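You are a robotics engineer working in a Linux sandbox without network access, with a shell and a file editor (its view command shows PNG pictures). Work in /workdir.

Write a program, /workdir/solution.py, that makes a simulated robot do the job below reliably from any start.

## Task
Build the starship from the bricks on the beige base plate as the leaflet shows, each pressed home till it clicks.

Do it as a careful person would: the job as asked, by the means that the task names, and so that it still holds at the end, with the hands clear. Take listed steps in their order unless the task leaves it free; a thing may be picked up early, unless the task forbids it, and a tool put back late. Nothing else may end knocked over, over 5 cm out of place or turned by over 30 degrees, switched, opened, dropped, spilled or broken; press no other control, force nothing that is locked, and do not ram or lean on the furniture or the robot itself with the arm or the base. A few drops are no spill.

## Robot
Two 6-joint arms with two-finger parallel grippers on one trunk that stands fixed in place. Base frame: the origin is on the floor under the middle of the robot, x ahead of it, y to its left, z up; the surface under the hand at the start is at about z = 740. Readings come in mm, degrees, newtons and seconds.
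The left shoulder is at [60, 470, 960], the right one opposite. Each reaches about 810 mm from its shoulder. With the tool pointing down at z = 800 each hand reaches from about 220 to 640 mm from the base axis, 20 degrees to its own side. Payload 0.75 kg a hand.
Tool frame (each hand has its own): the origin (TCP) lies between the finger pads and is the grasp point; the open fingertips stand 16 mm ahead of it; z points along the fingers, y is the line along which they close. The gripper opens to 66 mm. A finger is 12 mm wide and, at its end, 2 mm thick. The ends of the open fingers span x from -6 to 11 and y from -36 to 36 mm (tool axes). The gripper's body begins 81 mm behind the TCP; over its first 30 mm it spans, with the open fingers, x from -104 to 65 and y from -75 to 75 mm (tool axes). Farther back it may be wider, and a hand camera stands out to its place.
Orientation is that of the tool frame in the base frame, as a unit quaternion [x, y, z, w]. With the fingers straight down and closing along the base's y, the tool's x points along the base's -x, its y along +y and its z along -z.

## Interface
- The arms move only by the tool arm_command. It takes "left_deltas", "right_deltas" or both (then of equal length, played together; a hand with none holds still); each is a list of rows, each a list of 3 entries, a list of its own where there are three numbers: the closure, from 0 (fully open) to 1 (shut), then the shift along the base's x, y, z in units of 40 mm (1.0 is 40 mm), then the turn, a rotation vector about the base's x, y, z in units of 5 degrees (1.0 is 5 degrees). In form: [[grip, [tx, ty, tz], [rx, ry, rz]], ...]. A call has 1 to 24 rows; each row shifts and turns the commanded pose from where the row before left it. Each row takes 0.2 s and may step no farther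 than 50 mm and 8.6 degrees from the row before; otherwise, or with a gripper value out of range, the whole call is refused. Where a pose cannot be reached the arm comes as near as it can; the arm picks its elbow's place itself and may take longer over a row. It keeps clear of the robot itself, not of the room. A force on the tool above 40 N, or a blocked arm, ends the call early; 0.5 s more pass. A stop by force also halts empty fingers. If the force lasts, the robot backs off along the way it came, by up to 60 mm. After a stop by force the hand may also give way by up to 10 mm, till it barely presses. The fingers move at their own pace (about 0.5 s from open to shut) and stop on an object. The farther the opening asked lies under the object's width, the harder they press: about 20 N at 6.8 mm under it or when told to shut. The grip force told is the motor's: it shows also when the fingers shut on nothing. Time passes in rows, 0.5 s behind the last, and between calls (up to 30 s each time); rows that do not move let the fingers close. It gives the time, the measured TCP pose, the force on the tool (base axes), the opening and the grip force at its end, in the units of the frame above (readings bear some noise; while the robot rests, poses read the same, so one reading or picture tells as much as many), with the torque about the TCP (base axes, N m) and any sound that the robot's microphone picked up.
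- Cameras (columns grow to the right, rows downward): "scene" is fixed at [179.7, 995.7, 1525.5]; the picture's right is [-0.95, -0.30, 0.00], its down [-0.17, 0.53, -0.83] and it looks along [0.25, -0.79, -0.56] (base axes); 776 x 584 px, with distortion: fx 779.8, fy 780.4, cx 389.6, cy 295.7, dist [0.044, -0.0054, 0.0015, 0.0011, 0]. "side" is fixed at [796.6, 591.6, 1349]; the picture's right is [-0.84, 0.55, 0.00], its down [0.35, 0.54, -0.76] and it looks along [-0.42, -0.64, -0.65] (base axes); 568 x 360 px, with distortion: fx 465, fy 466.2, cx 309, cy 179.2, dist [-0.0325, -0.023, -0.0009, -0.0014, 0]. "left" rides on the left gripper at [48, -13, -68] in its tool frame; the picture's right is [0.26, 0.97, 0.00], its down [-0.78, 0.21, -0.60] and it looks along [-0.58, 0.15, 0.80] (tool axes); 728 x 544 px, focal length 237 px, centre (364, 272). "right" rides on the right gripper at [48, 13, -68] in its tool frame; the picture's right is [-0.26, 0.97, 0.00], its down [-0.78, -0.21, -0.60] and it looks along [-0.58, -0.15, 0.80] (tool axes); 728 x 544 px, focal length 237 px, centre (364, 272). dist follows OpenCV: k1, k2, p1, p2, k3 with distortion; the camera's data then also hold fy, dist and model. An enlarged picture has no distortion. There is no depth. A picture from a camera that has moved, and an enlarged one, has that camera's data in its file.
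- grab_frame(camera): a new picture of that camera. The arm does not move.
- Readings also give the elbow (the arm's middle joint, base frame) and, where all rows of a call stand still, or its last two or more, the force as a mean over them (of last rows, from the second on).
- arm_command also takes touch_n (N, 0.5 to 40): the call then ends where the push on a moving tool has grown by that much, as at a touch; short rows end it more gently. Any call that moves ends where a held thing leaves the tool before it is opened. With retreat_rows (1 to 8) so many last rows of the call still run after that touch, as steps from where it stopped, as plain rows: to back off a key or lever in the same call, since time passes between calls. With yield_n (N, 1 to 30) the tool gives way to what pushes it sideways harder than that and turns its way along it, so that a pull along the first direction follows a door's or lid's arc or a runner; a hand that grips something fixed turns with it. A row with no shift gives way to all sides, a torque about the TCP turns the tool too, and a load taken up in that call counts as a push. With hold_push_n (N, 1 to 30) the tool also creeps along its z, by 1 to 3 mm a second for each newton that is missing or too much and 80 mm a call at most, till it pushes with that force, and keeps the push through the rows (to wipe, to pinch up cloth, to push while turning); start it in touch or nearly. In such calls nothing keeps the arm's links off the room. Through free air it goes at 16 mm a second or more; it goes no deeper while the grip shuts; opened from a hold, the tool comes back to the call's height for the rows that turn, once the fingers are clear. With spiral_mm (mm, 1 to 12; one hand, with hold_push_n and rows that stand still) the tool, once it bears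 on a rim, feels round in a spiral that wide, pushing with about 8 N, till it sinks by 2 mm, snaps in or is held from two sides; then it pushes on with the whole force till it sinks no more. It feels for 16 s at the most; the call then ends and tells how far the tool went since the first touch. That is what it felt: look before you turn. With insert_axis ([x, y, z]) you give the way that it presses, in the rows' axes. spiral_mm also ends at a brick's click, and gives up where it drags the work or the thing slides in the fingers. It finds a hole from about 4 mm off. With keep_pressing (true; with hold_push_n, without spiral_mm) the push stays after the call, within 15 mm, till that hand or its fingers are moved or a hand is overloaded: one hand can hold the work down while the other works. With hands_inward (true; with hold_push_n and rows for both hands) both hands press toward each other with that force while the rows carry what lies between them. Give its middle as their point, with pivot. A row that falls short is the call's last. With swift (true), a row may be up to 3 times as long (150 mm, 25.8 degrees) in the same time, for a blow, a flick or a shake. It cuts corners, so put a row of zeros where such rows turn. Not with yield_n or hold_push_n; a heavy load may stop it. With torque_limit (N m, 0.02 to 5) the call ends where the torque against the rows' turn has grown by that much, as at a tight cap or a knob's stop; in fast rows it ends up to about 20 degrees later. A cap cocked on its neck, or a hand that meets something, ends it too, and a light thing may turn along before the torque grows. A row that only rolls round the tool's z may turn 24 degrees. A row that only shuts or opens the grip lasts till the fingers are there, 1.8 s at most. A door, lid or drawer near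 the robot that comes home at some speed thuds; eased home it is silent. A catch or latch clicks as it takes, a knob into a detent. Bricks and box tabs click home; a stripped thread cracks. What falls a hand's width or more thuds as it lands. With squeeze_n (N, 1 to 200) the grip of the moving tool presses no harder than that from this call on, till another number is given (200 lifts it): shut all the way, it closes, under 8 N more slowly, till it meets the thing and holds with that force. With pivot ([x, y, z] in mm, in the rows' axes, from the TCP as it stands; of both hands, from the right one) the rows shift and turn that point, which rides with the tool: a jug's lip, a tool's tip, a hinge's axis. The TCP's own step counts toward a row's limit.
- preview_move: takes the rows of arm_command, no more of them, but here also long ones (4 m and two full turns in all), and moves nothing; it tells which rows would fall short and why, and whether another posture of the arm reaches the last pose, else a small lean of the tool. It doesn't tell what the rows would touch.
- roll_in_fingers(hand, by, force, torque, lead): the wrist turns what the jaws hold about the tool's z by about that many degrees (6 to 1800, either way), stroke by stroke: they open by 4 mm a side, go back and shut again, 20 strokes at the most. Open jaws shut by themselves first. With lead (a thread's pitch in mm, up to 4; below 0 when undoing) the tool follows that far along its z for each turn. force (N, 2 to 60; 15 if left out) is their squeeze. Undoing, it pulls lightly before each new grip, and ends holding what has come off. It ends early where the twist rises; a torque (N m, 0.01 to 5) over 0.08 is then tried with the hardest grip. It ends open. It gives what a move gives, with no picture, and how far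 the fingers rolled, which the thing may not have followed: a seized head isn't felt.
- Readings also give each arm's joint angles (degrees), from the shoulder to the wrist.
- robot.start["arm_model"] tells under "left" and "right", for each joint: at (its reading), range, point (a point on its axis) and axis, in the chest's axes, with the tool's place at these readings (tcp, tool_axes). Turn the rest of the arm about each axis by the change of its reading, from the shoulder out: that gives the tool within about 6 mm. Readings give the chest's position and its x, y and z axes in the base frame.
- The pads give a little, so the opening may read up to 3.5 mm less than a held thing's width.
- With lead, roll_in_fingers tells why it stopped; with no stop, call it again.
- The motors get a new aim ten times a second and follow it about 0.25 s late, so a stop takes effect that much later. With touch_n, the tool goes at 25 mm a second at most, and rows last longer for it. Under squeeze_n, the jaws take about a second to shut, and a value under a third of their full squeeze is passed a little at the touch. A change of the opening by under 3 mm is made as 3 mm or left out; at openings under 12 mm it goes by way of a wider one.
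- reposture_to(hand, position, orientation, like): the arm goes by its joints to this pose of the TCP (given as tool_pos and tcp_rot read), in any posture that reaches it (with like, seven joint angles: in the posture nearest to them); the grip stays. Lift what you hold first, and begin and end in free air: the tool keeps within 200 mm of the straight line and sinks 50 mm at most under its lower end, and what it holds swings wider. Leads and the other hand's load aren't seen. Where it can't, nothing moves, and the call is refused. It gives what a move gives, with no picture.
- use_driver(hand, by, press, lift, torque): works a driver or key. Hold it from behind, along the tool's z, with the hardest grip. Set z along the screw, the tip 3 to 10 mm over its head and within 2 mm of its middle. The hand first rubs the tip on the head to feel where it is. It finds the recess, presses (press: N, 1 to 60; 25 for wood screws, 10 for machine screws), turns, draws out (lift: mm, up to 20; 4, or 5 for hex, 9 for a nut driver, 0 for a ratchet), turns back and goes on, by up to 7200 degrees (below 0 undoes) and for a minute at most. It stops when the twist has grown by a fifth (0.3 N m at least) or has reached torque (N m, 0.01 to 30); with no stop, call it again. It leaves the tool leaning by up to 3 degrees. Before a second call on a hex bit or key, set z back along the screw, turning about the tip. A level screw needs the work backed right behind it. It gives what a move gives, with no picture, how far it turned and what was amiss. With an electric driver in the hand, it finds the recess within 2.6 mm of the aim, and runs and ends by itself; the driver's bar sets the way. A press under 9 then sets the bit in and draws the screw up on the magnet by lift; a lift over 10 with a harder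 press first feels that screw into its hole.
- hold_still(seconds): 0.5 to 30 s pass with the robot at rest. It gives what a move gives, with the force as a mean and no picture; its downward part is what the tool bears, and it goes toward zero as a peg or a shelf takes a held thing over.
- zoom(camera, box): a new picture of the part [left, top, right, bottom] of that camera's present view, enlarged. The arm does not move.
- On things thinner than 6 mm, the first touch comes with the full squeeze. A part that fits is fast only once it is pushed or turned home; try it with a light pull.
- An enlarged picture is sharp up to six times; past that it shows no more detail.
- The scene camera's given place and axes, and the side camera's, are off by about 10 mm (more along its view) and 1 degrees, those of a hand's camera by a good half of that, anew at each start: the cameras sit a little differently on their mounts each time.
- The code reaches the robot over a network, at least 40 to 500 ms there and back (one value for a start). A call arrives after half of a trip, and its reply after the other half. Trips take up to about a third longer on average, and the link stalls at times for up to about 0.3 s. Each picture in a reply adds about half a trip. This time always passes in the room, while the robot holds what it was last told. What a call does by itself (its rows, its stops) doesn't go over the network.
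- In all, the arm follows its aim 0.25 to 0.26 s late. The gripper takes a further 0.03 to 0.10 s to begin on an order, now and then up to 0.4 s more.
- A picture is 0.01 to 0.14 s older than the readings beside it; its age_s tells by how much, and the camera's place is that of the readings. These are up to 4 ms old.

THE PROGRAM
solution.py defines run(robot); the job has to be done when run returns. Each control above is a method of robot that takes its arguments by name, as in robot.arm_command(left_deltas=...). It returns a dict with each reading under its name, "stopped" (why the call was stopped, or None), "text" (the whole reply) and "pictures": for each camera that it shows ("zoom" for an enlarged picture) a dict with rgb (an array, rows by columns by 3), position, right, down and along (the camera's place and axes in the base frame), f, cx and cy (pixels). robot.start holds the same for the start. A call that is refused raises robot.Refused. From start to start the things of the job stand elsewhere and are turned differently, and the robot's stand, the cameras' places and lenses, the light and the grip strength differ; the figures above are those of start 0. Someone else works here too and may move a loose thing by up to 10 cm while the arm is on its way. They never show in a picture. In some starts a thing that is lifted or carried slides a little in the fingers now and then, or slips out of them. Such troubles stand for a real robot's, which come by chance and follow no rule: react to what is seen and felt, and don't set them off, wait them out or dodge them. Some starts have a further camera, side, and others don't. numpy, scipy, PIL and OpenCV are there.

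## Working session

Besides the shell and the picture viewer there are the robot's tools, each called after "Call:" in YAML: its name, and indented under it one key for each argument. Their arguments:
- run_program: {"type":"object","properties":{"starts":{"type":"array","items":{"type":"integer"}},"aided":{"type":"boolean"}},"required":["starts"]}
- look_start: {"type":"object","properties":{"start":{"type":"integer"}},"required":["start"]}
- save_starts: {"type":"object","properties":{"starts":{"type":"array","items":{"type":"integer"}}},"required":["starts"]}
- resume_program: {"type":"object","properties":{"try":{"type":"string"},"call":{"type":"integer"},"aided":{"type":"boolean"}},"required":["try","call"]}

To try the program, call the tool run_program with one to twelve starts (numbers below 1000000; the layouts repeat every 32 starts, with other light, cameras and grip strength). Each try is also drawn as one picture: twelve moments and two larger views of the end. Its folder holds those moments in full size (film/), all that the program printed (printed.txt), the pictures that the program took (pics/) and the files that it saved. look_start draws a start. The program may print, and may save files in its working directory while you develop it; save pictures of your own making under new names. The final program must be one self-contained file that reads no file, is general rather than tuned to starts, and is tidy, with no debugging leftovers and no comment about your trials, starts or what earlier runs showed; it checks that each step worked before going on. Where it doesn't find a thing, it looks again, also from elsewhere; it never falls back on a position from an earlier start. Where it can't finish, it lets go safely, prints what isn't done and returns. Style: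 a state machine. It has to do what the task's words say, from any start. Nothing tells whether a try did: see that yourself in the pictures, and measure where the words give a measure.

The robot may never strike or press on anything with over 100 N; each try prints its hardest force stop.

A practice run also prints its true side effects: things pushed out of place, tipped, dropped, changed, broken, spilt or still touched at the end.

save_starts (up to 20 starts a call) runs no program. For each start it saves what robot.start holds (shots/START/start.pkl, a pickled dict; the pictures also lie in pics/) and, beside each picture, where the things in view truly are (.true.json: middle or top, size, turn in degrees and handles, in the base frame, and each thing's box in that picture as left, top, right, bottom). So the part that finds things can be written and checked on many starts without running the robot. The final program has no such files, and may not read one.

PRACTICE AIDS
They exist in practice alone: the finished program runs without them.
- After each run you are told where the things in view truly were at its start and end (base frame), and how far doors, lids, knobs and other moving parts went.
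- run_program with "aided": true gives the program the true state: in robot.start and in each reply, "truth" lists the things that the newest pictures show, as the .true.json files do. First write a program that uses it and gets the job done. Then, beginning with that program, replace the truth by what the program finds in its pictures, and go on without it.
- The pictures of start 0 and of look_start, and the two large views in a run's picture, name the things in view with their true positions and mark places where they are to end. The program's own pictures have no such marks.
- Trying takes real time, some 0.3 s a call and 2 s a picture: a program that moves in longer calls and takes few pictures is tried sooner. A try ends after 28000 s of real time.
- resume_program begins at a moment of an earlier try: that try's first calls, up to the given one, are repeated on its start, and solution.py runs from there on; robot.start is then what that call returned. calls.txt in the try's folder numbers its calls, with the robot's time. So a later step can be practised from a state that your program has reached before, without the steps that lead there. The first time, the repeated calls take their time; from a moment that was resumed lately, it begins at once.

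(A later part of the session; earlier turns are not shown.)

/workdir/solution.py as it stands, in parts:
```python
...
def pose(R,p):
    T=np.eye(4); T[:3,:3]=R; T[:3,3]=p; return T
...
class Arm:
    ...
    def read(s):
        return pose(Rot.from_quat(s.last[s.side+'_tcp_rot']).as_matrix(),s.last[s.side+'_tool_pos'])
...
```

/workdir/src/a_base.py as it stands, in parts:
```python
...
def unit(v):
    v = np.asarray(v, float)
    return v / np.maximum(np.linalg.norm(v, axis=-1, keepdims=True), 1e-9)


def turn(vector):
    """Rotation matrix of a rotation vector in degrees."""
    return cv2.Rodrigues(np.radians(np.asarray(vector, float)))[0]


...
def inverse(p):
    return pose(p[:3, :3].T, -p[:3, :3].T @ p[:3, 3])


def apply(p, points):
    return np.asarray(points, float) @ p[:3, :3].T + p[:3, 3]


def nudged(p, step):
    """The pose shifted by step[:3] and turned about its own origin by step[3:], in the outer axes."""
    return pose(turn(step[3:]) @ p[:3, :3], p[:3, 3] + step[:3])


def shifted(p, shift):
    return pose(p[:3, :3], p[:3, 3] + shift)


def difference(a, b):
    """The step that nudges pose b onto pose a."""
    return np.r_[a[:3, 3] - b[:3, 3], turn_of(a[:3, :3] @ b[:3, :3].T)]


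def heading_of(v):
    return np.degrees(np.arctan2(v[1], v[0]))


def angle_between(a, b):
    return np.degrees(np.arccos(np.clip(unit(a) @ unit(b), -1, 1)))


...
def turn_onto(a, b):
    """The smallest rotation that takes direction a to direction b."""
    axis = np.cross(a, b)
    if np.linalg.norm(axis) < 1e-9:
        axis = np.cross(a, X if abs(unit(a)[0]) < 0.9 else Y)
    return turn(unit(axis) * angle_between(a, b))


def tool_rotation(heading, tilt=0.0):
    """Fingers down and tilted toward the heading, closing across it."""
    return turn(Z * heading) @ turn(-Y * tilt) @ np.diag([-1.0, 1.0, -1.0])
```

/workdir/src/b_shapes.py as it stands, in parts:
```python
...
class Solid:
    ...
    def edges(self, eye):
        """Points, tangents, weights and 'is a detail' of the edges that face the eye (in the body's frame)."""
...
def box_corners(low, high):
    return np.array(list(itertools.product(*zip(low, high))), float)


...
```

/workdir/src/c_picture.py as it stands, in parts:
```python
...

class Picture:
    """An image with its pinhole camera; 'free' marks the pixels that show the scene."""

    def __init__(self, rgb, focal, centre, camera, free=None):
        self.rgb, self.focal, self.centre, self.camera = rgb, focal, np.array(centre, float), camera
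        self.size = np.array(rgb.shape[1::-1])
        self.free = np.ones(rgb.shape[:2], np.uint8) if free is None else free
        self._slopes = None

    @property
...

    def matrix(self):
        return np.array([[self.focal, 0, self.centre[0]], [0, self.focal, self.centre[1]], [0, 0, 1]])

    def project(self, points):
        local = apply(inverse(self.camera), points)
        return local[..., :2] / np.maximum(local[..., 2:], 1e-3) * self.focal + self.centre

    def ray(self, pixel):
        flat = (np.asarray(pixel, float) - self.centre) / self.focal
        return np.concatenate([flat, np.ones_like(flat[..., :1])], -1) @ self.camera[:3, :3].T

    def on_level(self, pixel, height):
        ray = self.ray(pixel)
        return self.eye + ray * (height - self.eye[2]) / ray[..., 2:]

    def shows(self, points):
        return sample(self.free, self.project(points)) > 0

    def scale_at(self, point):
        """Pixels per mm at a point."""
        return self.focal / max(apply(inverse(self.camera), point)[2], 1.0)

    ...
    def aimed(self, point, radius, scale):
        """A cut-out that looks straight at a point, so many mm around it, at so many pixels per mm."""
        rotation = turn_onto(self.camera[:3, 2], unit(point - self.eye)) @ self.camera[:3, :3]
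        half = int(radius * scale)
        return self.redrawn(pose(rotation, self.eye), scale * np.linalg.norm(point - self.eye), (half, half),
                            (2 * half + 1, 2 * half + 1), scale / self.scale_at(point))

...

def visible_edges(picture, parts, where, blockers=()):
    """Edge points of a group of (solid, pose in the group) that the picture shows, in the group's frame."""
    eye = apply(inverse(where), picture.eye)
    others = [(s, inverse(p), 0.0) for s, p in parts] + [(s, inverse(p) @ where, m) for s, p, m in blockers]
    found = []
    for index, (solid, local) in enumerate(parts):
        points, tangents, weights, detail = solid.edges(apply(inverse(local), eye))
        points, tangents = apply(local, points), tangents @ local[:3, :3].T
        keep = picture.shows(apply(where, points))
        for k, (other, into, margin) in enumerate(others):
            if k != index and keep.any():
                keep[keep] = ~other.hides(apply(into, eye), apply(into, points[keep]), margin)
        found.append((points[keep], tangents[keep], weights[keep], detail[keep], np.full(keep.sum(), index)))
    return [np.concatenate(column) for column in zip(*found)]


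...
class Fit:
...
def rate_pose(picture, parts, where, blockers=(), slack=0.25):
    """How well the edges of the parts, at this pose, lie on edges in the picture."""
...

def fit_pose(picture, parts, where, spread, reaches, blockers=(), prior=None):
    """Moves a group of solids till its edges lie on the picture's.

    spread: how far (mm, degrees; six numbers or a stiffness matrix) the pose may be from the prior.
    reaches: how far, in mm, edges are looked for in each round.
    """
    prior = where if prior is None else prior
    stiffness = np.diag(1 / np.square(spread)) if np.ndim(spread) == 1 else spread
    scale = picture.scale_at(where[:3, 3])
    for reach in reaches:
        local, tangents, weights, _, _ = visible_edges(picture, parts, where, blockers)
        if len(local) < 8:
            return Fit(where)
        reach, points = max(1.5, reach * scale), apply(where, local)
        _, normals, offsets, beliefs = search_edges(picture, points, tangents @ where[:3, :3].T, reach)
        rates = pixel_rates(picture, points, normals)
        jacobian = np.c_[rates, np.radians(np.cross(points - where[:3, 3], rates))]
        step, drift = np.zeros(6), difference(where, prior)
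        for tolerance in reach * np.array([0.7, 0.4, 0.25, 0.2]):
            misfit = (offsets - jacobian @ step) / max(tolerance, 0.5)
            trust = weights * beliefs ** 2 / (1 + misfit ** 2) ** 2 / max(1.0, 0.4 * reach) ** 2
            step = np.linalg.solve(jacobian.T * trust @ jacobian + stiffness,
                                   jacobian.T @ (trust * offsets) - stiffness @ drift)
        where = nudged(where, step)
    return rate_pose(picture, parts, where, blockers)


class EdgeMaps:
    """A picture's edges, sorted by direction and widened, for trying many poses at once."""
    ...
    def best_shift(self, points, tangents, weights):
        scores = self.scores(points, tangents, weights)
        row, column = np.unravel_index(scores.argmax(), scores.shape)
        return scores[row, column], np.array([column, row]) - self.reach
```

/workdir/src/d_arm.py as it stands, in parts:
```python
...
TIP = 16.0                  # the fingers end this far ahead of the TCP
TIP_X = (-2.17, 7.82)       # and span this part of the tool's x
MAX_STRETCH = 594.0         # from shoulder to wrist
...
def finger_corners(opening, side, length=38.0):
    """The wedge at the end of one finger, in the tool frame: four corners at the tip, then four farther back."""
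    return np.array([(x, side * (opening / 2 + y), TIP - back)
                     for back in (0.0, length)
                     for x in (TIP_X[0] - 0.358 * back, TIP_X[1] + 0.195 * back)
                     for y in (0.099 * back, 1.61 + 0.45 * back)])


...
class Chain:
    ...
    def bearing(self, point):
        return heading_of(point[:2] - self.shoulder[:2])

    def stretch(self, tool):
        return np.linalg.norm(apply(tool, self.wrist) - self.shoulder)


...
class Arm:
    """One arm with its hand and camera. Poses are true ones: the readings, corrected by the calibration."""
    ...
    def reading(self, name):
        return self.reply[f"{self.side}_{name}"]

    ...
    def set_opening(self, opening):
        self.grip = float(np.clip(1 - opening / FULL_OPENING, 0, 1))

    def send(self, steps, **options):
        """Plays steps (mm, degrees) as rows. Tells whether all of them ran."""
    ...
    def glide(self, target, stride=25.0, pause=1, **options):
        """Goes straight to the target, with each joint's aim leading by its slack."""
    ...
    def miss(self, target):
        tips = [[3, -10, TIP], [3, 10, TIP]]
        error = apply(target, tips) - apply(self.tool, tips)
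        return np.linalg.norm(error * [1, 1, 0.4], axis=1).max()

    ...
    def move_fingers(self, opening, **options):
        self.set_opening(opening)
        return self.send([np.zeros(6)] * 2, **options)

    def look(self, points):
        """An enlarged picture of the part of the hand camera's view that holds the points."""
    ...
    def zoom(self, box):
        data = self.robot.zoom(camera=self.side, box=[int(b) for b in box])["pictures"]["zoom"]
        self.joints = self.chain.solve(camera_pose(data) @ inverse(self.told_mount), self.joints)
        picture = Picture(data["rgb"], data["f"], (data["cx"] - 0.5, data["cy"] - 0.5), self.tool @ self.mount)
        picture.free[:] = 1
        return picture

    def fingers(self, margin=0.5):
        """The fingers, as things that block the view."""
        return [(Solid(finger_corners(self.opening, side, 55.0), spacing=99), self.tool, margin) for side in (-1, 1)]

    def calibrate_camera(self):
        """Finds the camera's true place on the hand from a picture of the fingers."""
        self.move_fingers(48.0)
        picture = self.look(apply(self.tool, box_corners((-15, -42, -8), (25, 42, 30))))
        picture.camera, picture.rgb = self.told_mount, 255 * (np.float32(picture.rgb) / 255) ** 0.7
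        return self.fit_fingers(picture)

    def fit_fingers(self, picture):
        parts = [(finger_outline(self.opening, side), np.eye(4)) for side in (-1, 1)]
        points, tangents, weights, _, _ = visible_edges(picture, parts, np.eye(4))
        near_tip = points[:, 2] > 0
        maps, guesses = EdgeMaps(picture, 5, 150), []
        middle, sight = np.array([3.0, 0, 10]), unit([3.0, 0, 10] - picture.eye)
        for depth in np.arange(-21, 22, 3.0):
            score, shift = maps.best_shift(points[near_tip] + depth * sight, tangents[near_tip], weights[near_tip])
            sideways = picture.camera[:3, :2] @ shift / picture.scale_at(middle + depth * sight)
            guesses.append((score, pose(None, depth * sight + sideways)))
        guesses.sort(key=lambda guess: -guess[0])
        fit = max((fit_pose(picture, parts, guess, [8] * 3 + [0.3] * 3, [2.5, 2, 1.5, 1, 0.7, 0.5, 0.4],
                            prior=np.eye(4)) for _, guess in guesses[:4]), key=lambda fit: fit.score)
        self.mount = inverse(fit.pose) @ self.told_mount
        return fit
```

```bash
cd /workdir && python3 - <<'E'
import re
s=open('src/d_arm.py').read()
s=s.replace("[8] * 3 + [0.3] * 3","[8] * 3 + [0.6] * 3")
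s=s.replace('''        picture.free[:] = 1
        return picture
''','''        for side in (-1, 1):
            corners = picture.project(apply(self.tool, finger_corners(self.opening, side, 45.0)))
            outline = cv2.convexHull(np.int32(corners.clip(-9999, 9999)))
            cv2.fillConvexPoly(picture.free, outline, 0)
            cv2.polylines(picture.free, [outline], True, 0, int(picture.focal / 60) + 1)
        return picture
''')
s=s.replace('''        picture.camera, picture.rgb = self.told_mount, 255 * (np.float32(picture.rgb) / 255) ** 0.7
        return self.fit_fingers(picture)

    def fit_fingers(self, picture):
''','''        picture = Picture(picture.rgb, picture.focal, picture.centre, self.told_mount)
''')
s=s.replace('''picture = Picture(data["rgb"], data["f"]''','''picture = Picture(brightened(data["rgb"]), data["f"]''')
s=s.replace("finger_corners(self.opening, side, 55.0)","finger_corners(self.opening, side, 45.0)")
open('src/d_arm.py','w').write(s)
s=open('src/c_picture.py').read()
s=s.replace('''class Picture:
''','''def brightened(rgb):
    """The image with its dark tones spread out."""
    return np.float32(255 * (np.arange(256) / 255) ** 0.7)[rgb]


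class Picture:
''',1)
s=s.replace('''    def matrix(self):''','''    def unmasked(self):
        return Picture(self.rgb, self.focal, self.centre, self.camera)

    def matrix(self):''',1)
open('src/c_picture.py','w').write(s)
E
cat > src/e_finding.py <<'E'

# ---------------------------------------------------------------------------
# Finding the plate and the bricks
# ---------------------------------------------------------------------------

TABLE_Z, BOARD_Z = 740.0, 749.0
PLATE_Z = BOARD_Z + PLATE_THICKNESS
PLATE_CORNERS = box_corners((-62, -62, 0), (62, 62, 10))


def from_above(picture, low, high, height, scale):
    """A map of the part of a level plane between two corners; columns run along x and rows along y."""
    size = tuple(int(n) for n in np.subtract(high, low) * scale)
    eye = np.r_[low, height - 1000.0]
    flat = Picture(np.zeros((size[1], size[0], 3), np.float32), 1000.0 * scale, (0, 0), pose(None, eye))
    grid = flat.on_level(np.dstack(np.meshgrid(np.arange(size[0]), np.arange(size[1]))), height)
    pixels = np.float32(picture.project(grid))
    flat.rgb = cv2.remap(np.float32(picture.rgb), pixels, None, cv2.INTER_LINEAR, borderMode=cv2.BORDER_REPLICATE)
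    flat.free = cv2.remap(picture.free, pixels, None, cv2.INTER_NEAREST)
    return flat


def disc(diameter):
    return cv2.getStructuringElement(cv2.MORPH_ELLIPSE, (int(diameter) | 1,) * 2)


def spot_plate(picture):
    """The plate's rough pose, as the large bright patch on the green board; None if there is none."""
    flat = from_above(picture, (200, -500), (800, 500), PLATE_Z, 1.0)
    red, green, blue = cv2.split(cv2.GaussianBlur(flat.rgb, (0, 0), 1.5))
    board = np.uint8((green > 1.12 * red + 3) & (green > blue) & (flat.free > 0))
    board = cv2.morphologyEx(board, cv2.MORPH_OPEN, disc(9))
    if not board.any():
        return None
    within = cv2.fillConvexPoly(np.zeros_like(board), cv2.convexHull(cv2.findNonZero(board)), 1)
    patch = within & flat.free & np.uint8((red > 0.9 * green) & (red > 1.1 * blue) & (red > 90))
    patch = cv2.morphologyEx(cv2.morphologyEx(patch, cv2.MORPH_CLOSE, disc(5)), cv2.MORPH_OPEN, disc(35))
    outlines = cv2.findContours(patch, cv2.RETR_EXTERNAL, cv2.CHAIN_APPROX_NONE)[0]
    for outline in sorted(outlines, key=lambda o: abs(cv2.contourArea(o) - 4 * PLATE_HALF ** 2))[:1]:
        middle, sides, angle = cv2.minAreaRect(outline)
        if 80 < min(sides) and max(sides) < 150:
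            return pose(turn(Z * angle), flat.on_level(middle, PLATE_Z))
    return None


def swung(view, where, shift):
    """The pose swung about the eye, so that it moves by so many pixels in the view."""
    rotation = turn_onto(view.ray(view.centre), view.ray(view.centre + shift))
    return pose(rotation, view.eye - rotation @ view.eye) @ where


def fit_plate(picture, parts, guess, blockers=()):
    """Fits the plate, with what is built on it, from a guess within 2 mm or a whole stud off."""
    loose = [20] * 3 + [4] * 3
    fit = fit_pose(picture, parts, guess, loose, [2.5, 1.5, 1.0], blockers)
    for _ in range(3):
        others = [rate_pose(picture, parts, fit.pose @ pose(None, (PITCH * a, PITCH * b, 0)), blockers, 0.5)
                  for a, b in ((0, 0), (1, 0), (-1, 0), (0, 1), (0, -1))]
        best = max(others, key=lambda other: other.score)
        fit = fit_pose(picture, parts, best.pose, loose, [1.0, 0.6, 0.4], blockers)
        if best is others[0]:
            break
    return fit


def search_plate(picture, parts, guess, reach, blockers=()):
    """Finds the plate within so many mm, and about a third as many degrees, of a guess."""
    scale = 1.6
    view = picture.aimed(guess[:3, 3], 85 + reach, scale)
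    maps, found = EdgeMaps(view, 3, int(reach * scale)), []
    for yaw, lift in itertools.product(np.arange(-int(reach / 8), int(reach / 8) + 1) * 2.5, (-0.3, 0, 0.3)):
        where = nudged(guess, np.r_[lift * reach * unit(view.eye - guess[:3, 3]), 0, 0, yaw])
        points, tangents, weights, detail, _ = visible_edges(view.unmasked(), parts, where, details=False)
        score, shift = maps.best_shift(apply(where, points), tangents @ where[:3, :3].T, weights)
        found.append((score, swung(view, where, shift)))
    best = Fit(guess)
    for _, where in sorted(found, key=lambda entry: -entry[0])[:3]:
        where = fit_pose(picture, parts, where, [20] * 3 + [4] * 3, [4, 2.5, 1.5], blockers, details=False).pose
        best = max(best, fit_plate(picture, parts, where, blockers), key=lambda fit: fit.score)
        if best.share > 0.6 and best.outline > 0.7:
            break
    return best


def resting_downs(shape):
    """The directions, in a brick's frame, that point down when it rests on a level surface; upright first."""
    downs = [-Z, Z, Y]
    if shape.form == "slope":
        downs += [-Y, -X, unit((HEIGHT - LIP + 0.6, 0, (shape.length - 1) * PITCH))]
    elif shape.length > 2:
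        downs.append(X)
    return downs


def rotations_of(shape, downs, step=10):
    for down in downs:
        full = 360 // shape.symmetry if abs(down[2]) > 0.999 else 360
        for yaw in range(0, full, step):
            yield turn(Z * yaw) @ turn_onto(down, -Z)


def match_bricks(picture, spot, reach, trials, keep=4):
    """Tries (shape, rotation) pairs within reach of a spot, and fits the best; returns (shape, fit) pairs."""
    scale = min(2.5, picture.scale_at(spot))
    view = picture.aimed(spot, 30 + reach, scale)
    maps, found = EdgeMaps(view, 2, int(reach * scale)), []
    for shape, rotation in trials:
        where = pose(rotation, spot)
        points, tangents, weights, _ = shape.edges(apply(inverse(where), view.eye))
        score, shift = maps.best_shift(apply(where, points), tangents @ rotation.T, weights)
        found.append((score, shape, where, shift))
    found.sort(key=lambda entry: -entry[0])
    fine = picture.aimed(spot, 32 + reach, min(6.0, picture.scale_at(spot)))
    results, counts = [], {}
    for _, shape, where, shift in found:
        counts[shape] = counts.get(shape, 0) + 1
        if counts[shape] <= keep:
            results.append((shape, fit_pose(fine, [(shape, np.eye(4))], swung(view, where, shift),
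                                            [6] * 3 + [5] * 3, [1.8, 1.2, 0.8, 0.5, 0.4])))
    return sorted(results, key=lambda result: -result[1].score)


def calibrate_joints(arms, views, plate):
    """Sets the arms' joint offsets so that all views (arm, joints, plate as seen) agree on one level plate.

    Returns the plate's pose and each view's misfit in mm.
    """
    def plate_of(values):
        return pose(turn(Z * values[-1]), (*values[-3:-1], PLATE_Z))

    def misfits(values):
        rows = []
        for arm, joints, seen in views:
            offsets = values[6 * arms.index(arm):][:6]
            rows.append(difference(arm.chain.tool(joints + offsets) @ arm.mount @ seen, plate_of(values)))
        return np.array(rows) * [1, 1, 1, 3, 3, 3]

    start = np.r_[np.ravel([arm.offsets for arm in arms]), plate[:2, 3], heading_of(plate[:3, 0])]
    values = least_squares(lambda v: np.r_[misfits(v).ravel(), v[:-3] / 2.5], start, loss="soft_l1", f_scale=2.0).x
    for k, arm in enumerate(arms):
        arm.offsets = values[6 * k:6 * k + 6]
    return plate_of(values), np.linalg.norm(misfits(values), axis=1)
E
python3 - <<'E'
s=open('/workdir/src/c_picture.py').read()
s=s.replace("def visible_edges(picture, parts, where, blockers=()):","def visible_edges(picture, parts, where, blockers=(), details=True):")
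s=s.replace("keep = picture.shows(apply(where, points))","keep = picture.shows(apply(where, points)) & (details | ~detail)")
s=s.replace("blockers=(), prior=None):","blockers=(), prior=None, details=True):")
s=s.replace("local, tangents, weights, _, _ = visible_edges(picture, parts, where, blockers)","local, tangents, weights, _, _ = visible_edges(picture, parts, where, blockers, details)")
open('/workdir/src/c_picture.py','w').write(s)
E
cat > build.sh <<'E'
#!/bin/bash
# usage: build.sh [dev files appended after src]
cd /workdir; cat src/*.py "$@" > solution.py; python3 -m py_compile solution.py && wc -l solution.py
E
chmod +x build.sh
cat > dev/trace.py <<'E'

# ---- development only: logging ----
import pickle, time
np.set_printoptions(precision=2, suppress=True, linewidth=170)
LOG = open('log.txt', 'w'); PICS = []; T0 = time.time()
def log(*a):
    print('[%d]' % CALLS[0], *a, file=LOG); LOG.flush()
CALLS = [0]
_zoom, _note = Arm.zoom, Arm.note
def zoom(self, box):
    p = _zoom(self, box); CALLS[0] += 1
    PICS.append(dict(n=CALLS[0], side=self.side, focal=p.focal, centre=p.centre, camera=p.camera, tool=self.tool, opening=self.opening,
                     joints=self.joints.copy(), offsets=self.offsets.copy(), mount=self.mount.copy(), tag=TAG[0], truth=self.reply.get('truth')))
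    p.meta = PICS[-1]
    return p
def note(self, reply):
    if reply is not self.robot.start: CALLS[0] += 1
    _note(self, reply)
    extra = {k: v for k, v in reply.items() if not k.startswith(('left', 'right', 'chest', 'text', 'time', 'truth', 'pictures', 'arm_model')) and v}
    if extra: log('   reply', extra)
Arm.zoom, Arm.note = zoom, note
TAG = ['']
def dump(): pickle.dump(PICS, open('pics.pkl', 'wb'))
E
cat > dev/exp1.py <<'E'

def viewing_pose(arm, point, swing, tilt, distance, ahead=18.0):
    heading = arm.chain.bearing(point) + swing
    while True:
        rotation = tool_rotation(heading, tilt)
        sight = rotation @ turn(-Y * ahead) @ Z
        tool = pose(rotation, point - distance * sight - rotation @ arm.mount[:3, 3])
        if arm.chain.stretch(tool) < MAX_STRETCH - 10 or tilt > 50: return tool
        tilt += 3

def park(arm): arm.swing(pose(tool_rotation(0), [300, 400 * arm.sign, 980]))

def calibrate(robot):
    arms = [Arm(robot, s) for s in ('left', 'right')]
    for a in arms:
        park(a); TAG[0] = 'finger'; f = a.calibrate_camera(); log(a.side, 'finger', round(f.share, 2), difference(a.mount, a.told_mount))
    views, plate, parts = [], None, [(PLATE, np.eye(4))]
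    for a in arms:
        a.set_opening(66); a.swing(pose(tool_rotation(-30 * a.sign, 10), [430, 100 * a.sign, 1030])); a.move_fingers(66)
        TAG[0] = 'over'; g = spot_plate(a.zoom([0, 0, 728, 544]))
        log('spot', g[:3, 3], heading_of(g[:3, 0]))
        if plate is not None: g = max((g @ pose(turn(Z * k * 90)) for k in range(4)), key=lambda p: p[:3, 0] @ plate[:3, 0])
        plate = g
        for k, (swing, tilt, dist) in enumerate(((0, 0, 290), (-40, 10, 210), (40, 10, 210), (0, 30, 240), (0, -10, 180))):
            a.swing(viewing_pose(a, plate[:3, 3], swing, tilt, dist)); a.send([np.zeros(6)] * 2)
            TAG[0] = 'plate'; p = a.look(apply(plate, PLATE_CORNERS * (1.3 if k < 2 else 1.1))); t = time.time()
            f = search_plate(p, parts, plate, 40 if k < 2 else 20); t1 = time.time() - t
            if f.share > 0.5:
                views.append((a, a.joints.copy(), inverse(p.camera) @ f.pose))
                d = difference(f.pose, plate); plate, mis = calibrate_joints(arms, views, plate)
                log('view', round(f.share, 2), round(f.outline, 2), d, 'mis', mis, a.offsets, 't %.1f %.1f' % (t1, time.time() - t - t1))
            else: log('bad view', f.share, f.outline)
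        park(a)
    t = [t for t in a.reply['truth'] if 'base' in t['name']][0]
    log('plate', plate[:3, 3], heading_of(plate[:3, 0]) % 90, t['centre'], t['yaw'] % 90)
    return arms, plate

def shape_of(name):
    if 'round' in name: return SHAPES['round']
    return SHAPES['2x%d' % {'two': 2, 'three': 3, 'four': 4, 'six': 6}[name.split('-by-')[1].split()[0]] + (' slope' if 'slope' in name else '')]

def grip_pose(tilt, height=3.0):
    """tool in the brick's frame"""
    R = tool_rotation(0, tilt)
    tips = np.array([[x, 0, TIP] for x in TIP_X]) @ R.T
    return pose(R, [-tips[:, 0].mean(), 0, -HEIGHT / 2 + height - tips[:, 2].min()])

def facing(p, heading, sym):
    return max((p @ pose(turn(Z * k * 360 / sym)) for k in range(sym)), key=lambda q: np.cos(np.radians(heading_of(q[:3, 0]) - heading)))

def settle(a, T, tol=0.5, rounds=6):
    m = [a.miss(T)]
    while m[-1] > tol and len(m) <= rounds:
        a.glide(T); m.append(a.miss(T))
    log('  settle', np.array(m), difference(a.tool, T))

def state(a, tag):
    log('  ' + tag, 'F', a.reading('force'), 'M', a.reading('ft_torque'), 'w', a.opening, a.reading('grip_force'), 't', a.reply['time'])

def pick(a, t, tilt):
    shape = shape_of(t['name']); spot = np.array(t['centre'], float)
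    b = facing(pose(turn(Z * t['yaw']), spot), a.chain.bearing(spot), max(2, shape.symmetry)); G = grip_pose(tilt)
    a.swing(shifted(b @ G, [0, 0, 90])); a.set_opening(40); a.glide(shifted(b @ G, [0, 0, 30]), pause=2)
    TAG[0] = 'brick'; p = a.look(spot + box_corners([-35, -35, -5], [35, 35, 5])); t0 = time.time()
    _, f = match_bricks(p, spot, 12, [(shape, r) for r in rotations_of(shape, [-Z])])[0]
    p.meta.update(shape=shape.form + str(shape.length), fit=f.pose)
    log('brick', t['name'], 'share %.2f %.2f' % (f.share, f.outline), f.pose[:3, 3] - spot, 'tilt %.1f' % angle_between(f.pose[:3, 2], Z), 't %.1f' % (time.time() - t0))
    if f.share < 0.45: return None
    found = pose(turn_onto(f.pose[:3, 2], Z) @ f.pose[:3, :3], f.pose[:3, 3])
    b = facing(found, heading_of(b[:3, 0]), max(2, shape.symmetry))
    a.set_opening(28); a.glide(shifted(b @ G, [0, 0, 12])); a.glide(b @ G); settle(a, b @ G, 0.8)
    held = inverse(a.tool) @ found
    a.move_fingers(0); state(a, 'gripped')
    a.glide(shifted(b @ G, [0, 0, 90]))
    return shape, held

def in_hand(a, p, shape, held):
    f = fit_pose(p.unmasked(), [(shape, np.eye(4))], a.tool @ held, [3] * 3 + [4] * 3, [2, 1.2, .8, .5, .4, .3], a.fingers())
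    new = inverse(a.tool) @ f.pose
    log('  in hand %.2f %.2f' % (f.share, f.outline), difference(new, held))
    p.meta.update(shape=shape.form + str(shape.length), fit=f.pose)
    return new

def observe(a, shape, held, plate, parts, cell, radius=40):
    TAG[0] = 'place'
    p = a.look(np.vstack([apply(plate @ cell, box_corners([-radius, -radius, -5], [radius * .6, radius, -5])), apply(a.tool @ held, shape.corners * 1.2)]))
    if held is not None: held = in_hand(a, p, shape, held)
    f = fit_plate(p, parts, plate, [(shape, a.tool @ held, 1.0)])
    p.meta.update(plate=f.pose)
    log('  plate %.2f %.2f' % (f.share, f.outline), difference(f.pose, plate), 'brick-cell', difference(inverse(f.pose) @ a.tool @ held, cell))
    return held, f.pose

def run(robot):
    try: experiment(robot)
    finally: dump()

def experiment(robot):
    arms, plate = calibrate(robot)
    a = min(arms, key=lambda a: np.linalg.norm(plate[:3, 3] - a.chain.shoulder))
    plate = facing(plate, a.chain.bearing(plate[:3, 3]), 4)
    parts = [(PLATE, np.eye(4))]
    todo = [t for t in a.reply['truth'] if 'base' not in t['name'] and t['tilt'] == 0]
    cells = [(-24, -32), (-24, 0), (-24, 32), (24, -32), (24, 0), (24, 32)]
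    n = 0
    for t in todo:
        if n >= 4: break
        shape = shape_of(t['name']); spot = np.array(t['centre'], float)
        if shape.length == 6: continue
        cell = pose(None, (cells[n][0] + 4 * (shape.length % 2), cells[n][1], HEIGHT / 2))
        b = facing(pose(turn(Z * t['yaw']), spot), a.chain.bearing(spot), max(2, shape.symmetry))
        tilts = [k for k in range(0, 30, 5) if max(a.chain.stretch(w @ grip_pose(k)) for w in (b, plate @ cell)) < MAX_STRETCH]
        if not tilts or spot[0] > 580: continue
        log('==== tilt', tilts[0]); got = pick(a, t, tilts[0])
        if got is None: a.glide(shifted(a.tool, [0, 0, 60])); continue
        shape, held = got; n += 1
        if held[0, 0] > 0: cell = cell @ pose(turn(Z * 180))
        goal = lambda lift: plate @ shifted(cell, [0, 0, lift]) @ inverse(held)
        a.swing(goal(90)); a.glide(goal(35), pause=2)
        held, plate = observe(a, shape, held, plate, parts, cell, 65)
        a.glide(goal(6)); settle(a, goal(6), 1.0)
        held, plate = observe(a, shape, held, plate, parts, cell)
        settle(a, goal(3), 0.4); state(a, 'hover')
        held, plate = observe(a, shape, held, plate, parts, cell)
        def rel(tag): log('  ' + tag, difference(inverse(plate) @ a.tool @ held, cell)); state(a, tag)
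        if n % 2:
            for k in range(4):
                a.send([np.zeros(6)] * 8, hold_push_n=[5, 12, 20, 28][k], insert_axis=[0, 0, -1]); rel('push')
                log(a.reply['text'][:0])
                if 'click' in a.reply['text']: break
        else:
            a.send([np.zeros(6)] * 2, hold_push_n=20, spiral_mm=2.5, insert_axis=[0, 0, -1]); rel('spiral'); log(a.reply['text'][:600] if n == 2 else '')
        held, plate = observe(a, shape, held, plate, parts, cell)
        where = a.tool @ held
        a.move_fingers(26); rel('open')
        a.send([[0, 0, 20, 0, 0, 0]] * 2 + [np.zeros(6)])
        TAG[0] = 'after'; p = a.look(apply(plate @ cell, box_corners([-35, -35, -5], [35, 35, 5])))
        f = fit_pose(p, [(shape, np.eye(4))], where, [3] * 3 + [4] * 3, [2, 1.2, .8, .5, .4, .3])
        g = fit_plate(p, parts, plate, [(shape, f.pose, 1.0)]); plate = g.pose
        p.meta.update(shape=shape.form + str(shape.length), fit=f.pose, plate=plate)
        log('  after %.2f %.2f' % (f.share, g.share), difference(inverse(plate) @ f.pose, cell))
        parts.append((shape, inverse(plate) @ f.pose))
        a.send([[0, 0, 30, 0, 0, 0]] * 2)
E
./build.sh dev/trace.py dev/exp1.py
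```

```text
1010 solution.py
```

Call:
run_program:
  starts: [0,6,13]
  aided: true

```text
start 0: the program ran to its end; ended at 249 s after 183 calls; force stops 0; side effects: none; picture: runs/008_start0/film.png
truly, at the start (base frame, mm): beige base plate middle [450.0, 104.0, 751.0], turned 63.0 degrees; dark grey two-by-four brick middle [354.0, -260.0, 755.0], turned -74.0 degrees; dark grey two-by-four brick middle [499.0, -225.0, 755.0], turned 4.0 degrees; white two-by-three sloped brick middle [582.0, -1.0, 755.0], turned -33.0 degrees; white two-by-four brick middle [325.0, 52.0, 751.0], turned 133.0 degrees; white two-by-four brick middle [303.0, -51.0, 746.0], turned 133.0 degrees; red two-by-two sloped brick middle [432.0, 213.0, 755.0], turned 6.0 degrees; red two-by-two sloped brick middle [335.0, -333.0, 746.0], turned 66.0 degrees; grey two-by-six brick middle [548.0, -109.0, 755.0], turned -44.0 degrees; grey two-by-six brick middle [483.0, 220.0, 755.0], turned 87.0 degrees; black two-by-two brick middle [427.0, 271.0, 755.0], turned -90.0 degrees; white two-by-three brick middle [283.0, -154.0, 746.0], turned 157.0 degrees; white two-by-two sloped brick middle [472.0, -32.0, 755.0], turned 172.0 degrees; black round brick middle [468.0, -151.0, 755.0], turned 102.0 degrees; black round brick middle [458.0, 268.0, 755.0], turned 19.0 degrees; red two-by-four brick middle [304.0, 151.0, 746.0], turned -113.0 degrees
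truly, at the end (base frame, mm): beige base plate middle [462.0, 89.0, 751.0], turned 66.0 degrees; dark grey two-by-four brick middle [355.0, -264.0, 753.0], turned -74.0 degrees; dark grey two-by-four brick middle [499.0, -225.0, 755.0], turned 4.0 degrees; white two-by-three sloped brick middle [582.0, -1.0, 755.0], turned -33.0 degrees; white two-by-four brick middle [325.0, 52.0, 751.0], turned 133.0 degrees; white two-by-four brick middle [423.0, 73.0, 760.0], turned 156.0 degrees; red two-by-two sloped brick middle [437.0, 101.0, 760.0], turned -25.0 degrees; red two-by-two sloped brick middle [335.0, -333.0, 746.0], turned 66.0 degrees; grey two-by-six brick middle [548.0, -109.0, 755.0], turned -44.0 degrees; grey two-by-six brick middle [483.0, 220.0, 755.0], turned 87.0 degrees; black two-by-two brick middle [492.0, 112.0, 760.0], turned -120.0 degrees; white two-by-three brick middle [283.0, -154.0, 746.0], turned 157.0 degrees; white two-by-two sloped brick middle [510.0, 21.0, 755.0], turned 151.0 degrees; black round brick middle [468.0, -151.0, 755.0], turned 102.0 degrees; black round brick middle [458.0, 268.0, 755.0], turned 18.0 degrees; red two-by-four brick middle [304.0, 151.0, 746.0], turned -113.0 degrees

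start 6: the program ran to its end; ended at 226 s after 175 calls; force stops 0; side effects: none; picture: runs/008_start6/film.png
truly, at the start (base frame, mm): beige base plate middle [462.0, -41.0, 751.0], turned -88.0 degrees; dark grey two-by-four brick middle [351.0, 30.0, 755.0], turned 168.0 degrees; dark grey two-by-four brick middle [304.0, -25.0, 746.0], turned 137.0 degrees; white two-by-three sloped brick middle [282.0, -96.0, 746.0], turned -95.0 degrees; white two-by-four brick middle [429.0, -128.0, 755.0], turned 148.0 degrees; white two-by-four brick middle [577.0, -314.0, 755.0], turned 68.0 degrees; red two-by-two sloped brick middle [429.0, 124.0, 755.0], turned -92.0 degrees; red two-by-two sloped brick middle [569.0, -98.0, 755.0], turned 144.0 degrees; grey two-by-six brick middle [500.0, -217.0, 755.0], turned 46.0 degrees; grey two-by-six brick middle [488.0, 145.0, 755.0], turned 2.0 degrees; black two-by-two brick middle [427.0, 171.0, 755.0], turned -90.0 degrees; white two-by-three brick middle [425.0, -338.0, 755.0], turned -131.0 degrees; white two-by-two sloped brick middle [297.0, 237.0, 746.0], turned -52.0 degrees; black round brick middle [446.0, -421.0, 746.0], turned 35.0 degrees; black round brick middle [480.0, 188.0, 755.0], turned 95.0 degrees; red two-by-four brick middle [515.0, 318.0, 746.0], turned -69.0 degrees
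truly, at the end (base frame, mm): beige base plate middle [452.0, -56.0, 751.0], turned -87.0 degrees; dark grey two-by-four brick middle [434.0, -83.0, 760.0], turned -177.0 degrees; dark grey two-by-four brick middle [488.0, -28.0, 760.0], turned 6.0 degrees; white two-by-three sloped brick middle [562.0, 4.0, 755.0], turned -177.0 degrees; white two-by-four brick middle [540.0, -32.0, 755.0], turned 177.0 degrees; white two-by-four brick middle [574.0, -316.0, 755.0], turned 67.0 degrees; red two-by-two sloped brick middle [427.0, 122.0, 755.0], turned -93.0 degrees; red two-by-two sloped brick middle [566.0, -100.0, 755.0], turned 144.0 degrees; grey two-by-six brick middle [497.0, -219.0, 755.0], turned 46.0 degrees; grey two-by-six brick middle [486.0, 143.0, 755.0], turned 2.0 degrees; black two-by-two brick middle [426.0, 170.0, 755.0], turned -90.0 degrees; white two-by-three brick middle [422.0, -340.0, 755.0], turned -131.0 degrees; white two-by-two sloped brick middle [297.0, 237.0, 746.0], turned -52.0 degrees; black round brick middle [446.0, -421.0, 746.0], turned 35.0 degrees; black round brick middle [479.0, 186.0, 755.0], turned 95.0 degrees; red two-by-four brick middle [515.0, 318.0, 746.0], turned -69.0 degrees

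start 13: the program ran to its end; ended at 188 s after 134 calls; force stops 0; side effects: none; picture: runs/008_start13/film.png
truly, at the start (base frame, mm): beige base plate middle [467.0, -60.0, 751.0], turned -102.0 degrees; dark grey two-by-four brick middle [340.0, -38.0, 755.0], turned -11.0 degrees; dark grey two-by-four brick middle [636.0, 65.0, 746.0], turned 90.0 degrees; white two-by-three sloped brick middle [287.0, -265.0, 746.0], turned -47.0 degrees; white two-by-four brick middle [530.0, -251.0, 755.0], turned 87.0 degrees; white two-by-four brick middle [585.0, -178.0, 755.0], turned 82.0 degrees; red two-by-two sloped brick middle [429.0, 124.0, 755.0], turned -92.0 degrees; red two-by-two sloped brick middle [281.0, -216.0, 746.0], turned -19.0 degrees; grey two-by-six brick middle [303.0, -119.0, 746.0], turned -85.0 degrees; grey two-by-six brick middle [483.0, 120.0, 755.0], turned 87.0 degrees; black two-by-two brick middle [427.0, 171.0, 755.0], turned -90.0 degrees; white two-by-three brick middle [533.0, -307.0, 755.0], turned -31.0 degrees; white two-by-two sloped brick middle [517.0, 160.0, 755.0], turned -99.0 degrees; black round brick middle [324.0, -386.0, 746.0], turned -85.0 degrees; black round brick middle [480.0, 188.0, 755.0], turned 95.0 degrees; red two-by-four brick middle [554.0, 40.0, 755.0], turned -175.0 degrees
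truly, at the end (base frame, mm): beige base plate middle [456.0, -63.0, 751.0], turned -109.0 degrees; dark grey two-by-four brick middle [486.0, -94.0, 760.0], turned 71.0 degrees; dark grey two-by-four brick middle [636.0, 65.0, 746.0], turned 90.0 degrees; white two-by-three sloped brick middle [455.0, -80.0, 760.0], turned 78.0 degrees; white two-by-four brick middle [437.0, -28.0, 760.0], turned 76.0 degrees; white two-by-four brick middle [585.0, -178.0, 755.0], turned 82.0 degrees; red two-by-two sloped brick middle [429.0, 124.0, 755.0], turned -92.0 degrees; red two-by-two sloped brick middle [281.0, -216.0, 746.0], turned -19.0 degrees; grey two-by-six brick middle [303.0, -119.0, 746.0], turned -85.0 degrees; grey two-by-six brick middle [483.0, 120.0, 755.0], turned 87.0 degrees; black two-by-two brick middle [427.0, 172.0, 755.0], turned -90.0 degrees; white two-by-three brick middle [533.0, -307.0, 755.0], turned -31.0 degrees; white two-by-two sloped brick middle [517.0, 160.0, 755.0], turned -99.0 degrees; black round brick middle [324.0, -386.0, 746.0], turned -85.0 degrees; black round brick middle [481.0, 188.0, 755.0], turned 95.0 degrees; red two-by-four brick middle [554.0, 40.0, 755.0], turned -175.0 degrees
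```

```bash
cd /workdir && cat runs/008_start0/log.txt | cut -c1-260
```

```text
[3] left finger 0.94 [ 0.21 -7.68  1.98 -0.26 -0.68 -0.07]
[6] right finger 0.96 [ 1.2   3.11 -5.44 -0.01 -0.21 -0.26]
[9] spot [448.93 118.04 752.2 ] 60.42216110229492
[12] view 0.72 0.82 [-3.81 -5.45 -1.5   1.73  1.64  0.07] mis [0.13] [ 0.    0.39 -0.54  0.28 -2.18  0.  ] t 0.5 0.0
[15] view 0.73 0.9 [-0.28  1.45 -0.09 -0.08 -0.8  -0.05] mis [1.19 0.88] [-0.    0.46 -0.68  0.4  -1.82  1.4 ] t 0.5 0.0
[18] view 0.75 0.84 [ 0.1  -0.28  0.73  0.14 -0.12  0.05] mis [1.33 0.77 0.52] [-0.    0.4  -0.53  0.48 -1.91  1.52] t 0.3 0.0
[21] view 0.85 0.95 [ 0.13 -0.52  0.94  0.39 -0.39  0.08] mis [1.65 0.51 0.42 0.86] [-0.    0.21 -0.17  0.49 -2.02  2.2 ] t 0.3 0.1
[24] view 0.77 0.96 [ 0.25  0.1  -0.11 -0.28  0.5   0.02] mis [1.57 0.59 0.57 0.98 1.34] [ 0.    0.2  -0.17  0.39 -2.05  2.48] t 0.3 0.1
[28] spot [431.  122.  752.2] 63.43495178222657
[31] view 0.66 0.86 [  8.36 -11.28   2.65   0.91   3.23   1.37] mis [1.6  0.61 0.6  0.97 1.28 0.26] [ 0.16  0.84 -0.5  -3.4  -1.35  1.03] t 0.8 0.3
[34] view 0.81 0.85 [-2.75 -3.13 -2.05  0.68 -0.08  0.33] mis [1.63 0.63 0.67 1.   1.21 2.29 1.7 ] [ 0.44  0.86 -0.91 -3.75 -0.31  1.7 ] t 0.5 0.1
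[37] view 0.85 0.88 [ 0.5  -2.45 -0.    0.47 -0.71 -0.42] mis [1.58 0.6  0.58 0.97 1.31 3.17 0.93 1.03] [ 0.61  0.62 -0.57 -3.85 -0.04  2.42] t 0.3 0.1
[40] view 0.85 0.94 [ 0.2   0.56  1.06  0.22 -0.09 -0.03] mis [1.6  0.61 0.61 0.97 1.27 3.36 0.83 0.96 0.82] [ 0.61  0.47 -0.27 -3.86 -0.09  2.41] t 0.3 0.1
[43] view 0.84 0.99 [-0.04 -0.28 -0.29  0.14 -0.04  0.  ] mis [1.61 0.61 0.63 0.97 1.26 3.43 0.75 0.88 0.8  0.46] [ 0.62  0.43 -0.22 -3.87 -0.08  2.41] t 0.3 0.1
[44] plate [455.18  99.48 752.2 ] 62.92390595580697 [450.0, 104.0, 751.0] 63.0
[44] ==== tilt 0
[47] brick white two-by-four brick share 0.91 0.94 [ 3.62 -4.79 -1.11] tilt 0.5 t 0.1
[51]   settle [1.96 0.84 0.76] [0.14 0.71 0.41 0.02 0.   0.23]
[52]   gripped F [-3.7, 9.9, 1.5] M [-0.14, -0.1, 0.01] w 14.8 20.1 t 65.5
[56]   in hand 0.80 0.89 [ 0.09  0.52 -0.21  0.36  0.3  -0.15]
[56]   plate 0.82 0.74 [ 0.04 -0.29 -0.22 -0.01  0.   -0.07] brick-cell [-1.42  1.06 36.78 -0.62 -0.16  0.18]
[63]   settle [2.99 4.71 4.96 5.12 5.16 5.34 5.5 ] [-3.89  3.12 -4.43  0.52  0.44  0.23]
[64]   in hand 0.81 0.92 [ 0.01  0.01 -0.08 -0.24 -0.1  -0.2 ]
[64]   plate 0.84 0.98 [-0.04 -0.33  0.12  0.05 -0.05 -0.02] brick-cell [-4.96  0.95  1.78  0.42  0.55  0.43]
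[70]   settle [5.16 5.29 4.25 3.83 3.84 3.71 3.74] [-2.58  2.46 -1.6   0.39  0.2  -0.02]
[70]   hover F [-3.6, 1.6, 6.4] M [-0.1, 0.05, 0.01] w 14.8 20.0 t 85.5
[71]   in hand 0.84 0.94 [-0.02  0.01  0.02  0.11 -0.06  0.01]
[71]   plate 0.84 0.99 [ 1.2  -0.91 -0.03 -0.03  0.05  0.08] brick-cell [-4.94  1.12  1.61  0.2   0.24 -0.14]
[72]   push [-4.97  1.29  1.39  0.19  0.27 -0.11]
[72]   push F [-2.4, 1.9, 7.1] M [-0.15, -0.01, 0.01] w 14.8 19.9 t 88.2
[72] 
[73]   push [-4.4   1.12  1.39  0.22  0.13 -0.2 ]
[73]   push F [-6.3, 4.8, 13.4] M [0.01, 0.12, 0.03] w 14.8 19.8 t 90.5
[73] 
[74]   push [-2.14  0.39  0.23  0.07 -0.34 -0.21]
[74]   push F [-6.2, 7.8, 20.7] M [0.14, 0.23, 0.03] w 14.8 19.8 t 92.7
[74] 
[75]   push [ 2.78 -1.29 -0.06 -0.31 -1.5  -0.23]
[75]   push F [-9.3, 9.4, 29.2] M [0.23, 0.31, 0.03] w 14.8 20.5 t 95.0
[75] 
[76]   in hand 0.81 0.93 [ 0.27  0.05 -1.13  0.42  0.4   0.35]
[76]   plate 0.39 0.47 [ 6.2  -5.44  0.65  0.21 -0.99  0.21] brick-cell [-5.51  0.42  1.29 -1.38 -0.26 -0.77]
[77]   open [-5.43  0.8  -0.84 -1.32 -0.26 -0.54]
[77]   open F [-8.2, 9.2, 29.4] M [0.17, 0.29, -0.03] w 23.1 0.0 t 96.8
[79]   after 0.24 0.39 [-31.59  -1.76   3.83  -2.3   -0.23  -1.63]
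[80] ==== tilt 0
[83] brick red two-by-two sloped brick share 0.77 0.75 [ 6.24 -3.86 -0.35] tilt 3.5 t 0.1
[90]   settle [8.12 2.48 4.75 2.12 2.96 0.56] [-0.41  0.02  0.8   0.21  0.04  0.11]
[91]   gripped F [2.6, -1.4, 0.1] M [0.03, -0.01, -0.06] w 14.8 19.4 t 112.0
[95]   in hand 0.74 0.78 [-0.35  0.08  1.84 -0.03 -0.08 -0.24]
[95]   plate 0.70 0.51 [-20.89  11.14  -0.63   0.89   4.38  -0.45] brick-cell [19.68 -1.03 29.24  1.35 -3.72  0.84]
[102]   settle [1.11 1.27 2.58 2.62 2.62 2.48 1.74] [-0.2   1.67  0.62  0.13  0.01  0.11]
[103]   in hand 0.74 0.79 [ 0.06 -0.07 -0.07  0.42  0.02  0.15]
[103]   plate 0.74 0.72 [-14.13   7.09  -0.31  -0.01   0.14   0.  ] brick-cell [15.03  0.77  7.03 -0.26 -0.09 -0.06]
[109]   settle [15.15  1.37  2.72  2.9   2.9   2.68  1.75] [-1.48  0.34 -1.48  0.19  0.37  0.06]
[109]   hover F [-4.2, 3.7, 3.0] M [-0.14, -0.04, 0.01] w 14.8 20.0 t 132.1
[110]   in hand 0.73 0.79 [ 0.02 -0.02 -0.02 -0.27  0.02 -0.06]
[110]   plate 0.68 0.74 [ 0.91 -0.52  0.17 -0.01 -0.06 -0.04] brick-cell [-2.74 -0.81  1.71  0.25  0.51  0.12]
[111]    reply {'the left tool went since the first touch': [0.8, -1.9, -0.7]}
[111]   spiral [-1.01 -1.57  0.56  0.2  -0.31 -0.65]
[111]   spiral F [2.0, -3.2, 9.9] M [0.16, 0.18, 0.01] w 14.8 20.3 t 149.8
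[111] time: 149.8
left_tool_pos: [429.9, 117.0, 775.3]
left_tcp_rot: [0.264, 0.964, 0.015, -0.011]
left_force: [2.0, -3.2, 9.9]
left_mean force: [0.06, -0.22, 9.65]
left_ft_torque: [0.16, 0.18, 0.01]
left_grip_width: 14.8
left_grip_force: 20.3
left_joint angles: [44.0, 46.3, 0.0, 73.6, -1.0, 62.1, 13.8]
left_elbow: [245.8, 291.1, 1124.3]
right_tool_pos: [293.7, -392.2, 987.3]
right_tcp_rot: [-0.005, 0.999, 0.032, 0.003]
right_force: [0.4, 0.1, 0.5]
right_mean force: [0.24, 0.06, -0.04]
right_ft_torque: [-0.02, -0.02, 0.02]
right_grip_width: 66.0
right_grip_force: 0.0
right_joint angles: [15.6, -20.4
[112]   in hand 0.78 0.81 [-0.01  0.02 -0.77  0.61  0.34  0.05]
[112]   plate 0.20 0.26 [ 21.43 -10.5   -1.78  -1.03   0.06  -0.34] brick-cell [-24.7   -2.75   3.68   0.5    0.45  -0.35]
[113]   open [-27.85  -0.69  -0.75   0.75   0.91  -0.83]
[113]   open F [1.3, -1.3, 1.4] M [0.07, 0.16, 0.02] w 25.9 0.0 t 151.5
[115]   after 0.72 0.25 [-47.18  -3.15   2.55   2.99  -5.14   0.68]
[116] ==== tilt 0
[119] brick black two-by-two brick share 0.92 0.93 [ 7.53 -3.3  -2.1 ] tilt 0.1 t 0.1
[122]   settle [2.37 0.5 ] [-0.23  0.18 -0.96  0.12  0.   -0.02]
[123]   gripped F [2.8, -1.5, 0.1] M [0.08, 0.16, -0.04] w 14.8 20.7 t 162.4
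[127]   in hand 0.73 0.93 [ 0.15  0.32  0.68  0.18 -0.32 -0.04]
[127]   plate 0.22 0.24 [-0.94 -1.07 -1.73 -0.84  2.67 -1.68] brick-cell [-3.39  0.63 33.22  2.01 -2.18  1.84]
[134]   settle [3.12 3.05 2.71 2.61 2.56 2.39 2.27] [-0.87  2.09  0.   -0.03  0.02  0.05]
[135]   in hand 0.77 0.95 [ 0.07 -0.06 -0.15 -0.61  0.04 -0.23]
[135]   plate 0.25 0.17 [  9.17 -15.96   0.33  -0.81  -1.12  -0.45] brick-cell [-18.04   9.79   6.37   0.63   1.43   0.83]
[141]   settle [20.74  5.26  5.15  5.23  5.24  5.18  5.16] [ 3.89  3.02  3.39 -0.16 -0.35  0.59]
[141]   hover F [0.9, 1.1, 11.5] M [0.27, 0.14, -0.01] w 14.8 20.3 t 182.8
[142]   in hand 0.77 0.96 [-0.01  0.04 -0.   -0.57 -0.08 -0.25]
[142]   plate 0.18 0.16 [ 8.21 -3.13 -1.88  3.23 -2.11  1.01] brick-cell [-6.28  3.73  6.05 -3.19 -0.2  -0.36]
[143]   push [-6.21  4.16  5.91 -3.21 -0.25 -0.47]
[143]   push F [2.1, -1.4, 6.1] M [0.07, -0.08, -0.02] w 14.8 20.0 t 185.6
[143] 
[144]   push [-5.66  4.01  5.84 -3.23 -0.41 -0.46]
[144]   push F [-3.0, 3.6, 15.3] M [0.24, 0.1, -0.02] w 14.8 19.9 t 187.9
[144] 
[145]   push [-3.2   3.2   5.88 -3.37 -1.03 -0.38]
[145]   push F [-3.7, 3.5, 20.1] M [0.27, 0.11, -0.01] w 14.8 20.3 t 190.2
[145] 
[146]   push [ 2.49  1.71  6.03 -3.65 -2.3  -0.36]
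[146]   push F [-9.7, 7.8, 29.3] M [0.35, 0.09, 0.03] w 15.0 20.1 t 192.5
[146] 
[147]   in hand 0.77 0.88 [ 0.06 -0.04 -0.31 -0.99  0.01  0.12]
[147]   plate 0.16 0.15 [ 21.46 -12.96   0.62  -1.64  -3.57  -0.31] brick-cell [-22.1    1.92   7.71  -3.03   1.61  -0.06]
[148]   open [-22.07  -1.86   6.17  -3.05   1.83  -0.51]
[148]   open F [-10.6, 8.5, 27.7] M [0.31, -0.14, 0.07] w 25.6 0.1 t 194.3
[150]   after 0.32 0.12 [-24.28  25.07  12.51   1.13   3.77   0.72]
[151] ==== tilt 25
[154] brick white two-by-two sloped brick share 0.83 0.80 [ 3.68 -4.58 -0.5 ] tilt 0.4 t 0.1
[162]   settle [3.83 2.81 2.37 1.84 1.9  1.82 1.48] [-0.62  0.79 -2.45  0.15  0.26  0.16]
[163]   gripped F [6.2, -8.7, 0.5] M [0.1, 0.1, 0.06] w 15.1 20.0 t 210.6
[167]   in hand 0.73 0.69 [-0.15  0.84  1.26  0.71 -0.15  0.06]
[167]   plate 0.10 0.06 [-20.85  12.68   0.9    0.19  -0.21   0.71] brick-cell [23.86  0.61 31.81 -0.97  0.06 -0.98]
[169]   settle [1.13 0.56] [ 0.11 -0.53 -0.02 -0.   -0.07 -0.09]
[170]   in hand 0.79 0.74 [-0.06 -0.04  0.09 -0.79 -0.2  -0.4 ]
[170]   plate 0.15 0.09 [ 9.3  20.02  0.91 -0.39  1.23  1.52] brick-cell [  0.56 -23.37   3.53   1.49  -1.02  -1.05]
[176]   settle [23.24  4.49  1.75  1.83  1.92  1.59  1.31] [ 0.61  1.12 -0.66 -0.05 -0.1   0.12]
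[176]   hover F [-2.3, 3.3, 2.5] M [0.01, 0.06, 0.01] w 15.1 20.2 t 225.7
[177]   in hand 0.77 0.71 [ 0.01 -0.01  0.01 -0.32 -0.08 -0.13]
[177]   plate 0.52 0.43 [-12.5   15.08   3.36   4.19  -0.84   4.56] brick-cell [14.48 -8.62  2.11 -3.94 -1.16 -4.2 ]
[178]    reply {'the left tool went since the first touch': [0.5, -1.2, -0.8]}
[178]   spiral [17.04 -9.6  -4.34 -4.24 -2.28 -5.36]
[178]   spiral F [-6.4, 5.0, 10.5] M [0.01, -0.14, -0.02] w 15.1 19.7 t 243.9
[178] 
[179]   in hand 0.71 0.63 [-0.05  0.02 -0.42 -3.2   1.93  0.44]
[179]   plate 0.71 0.42 [-21.65  10.14   0.2    0.    -0.04   0.03] brick-cell [ 40.25 -10.06  -3.3   -1.15  -0.43  -4.48]
[180]   open [ 40.6  -13.    -3.52  -1.05  -0.41  -4.63]
[180]   open F [-6.5, 4.1, 11.6] M [-0.06, -0.05, 0.05] w 25.6 0.1 t 246.0
[182]   after 0.71 0.88 [ 48.   -10.09  -3.26  -0.18   0.02  -5.  ]
```

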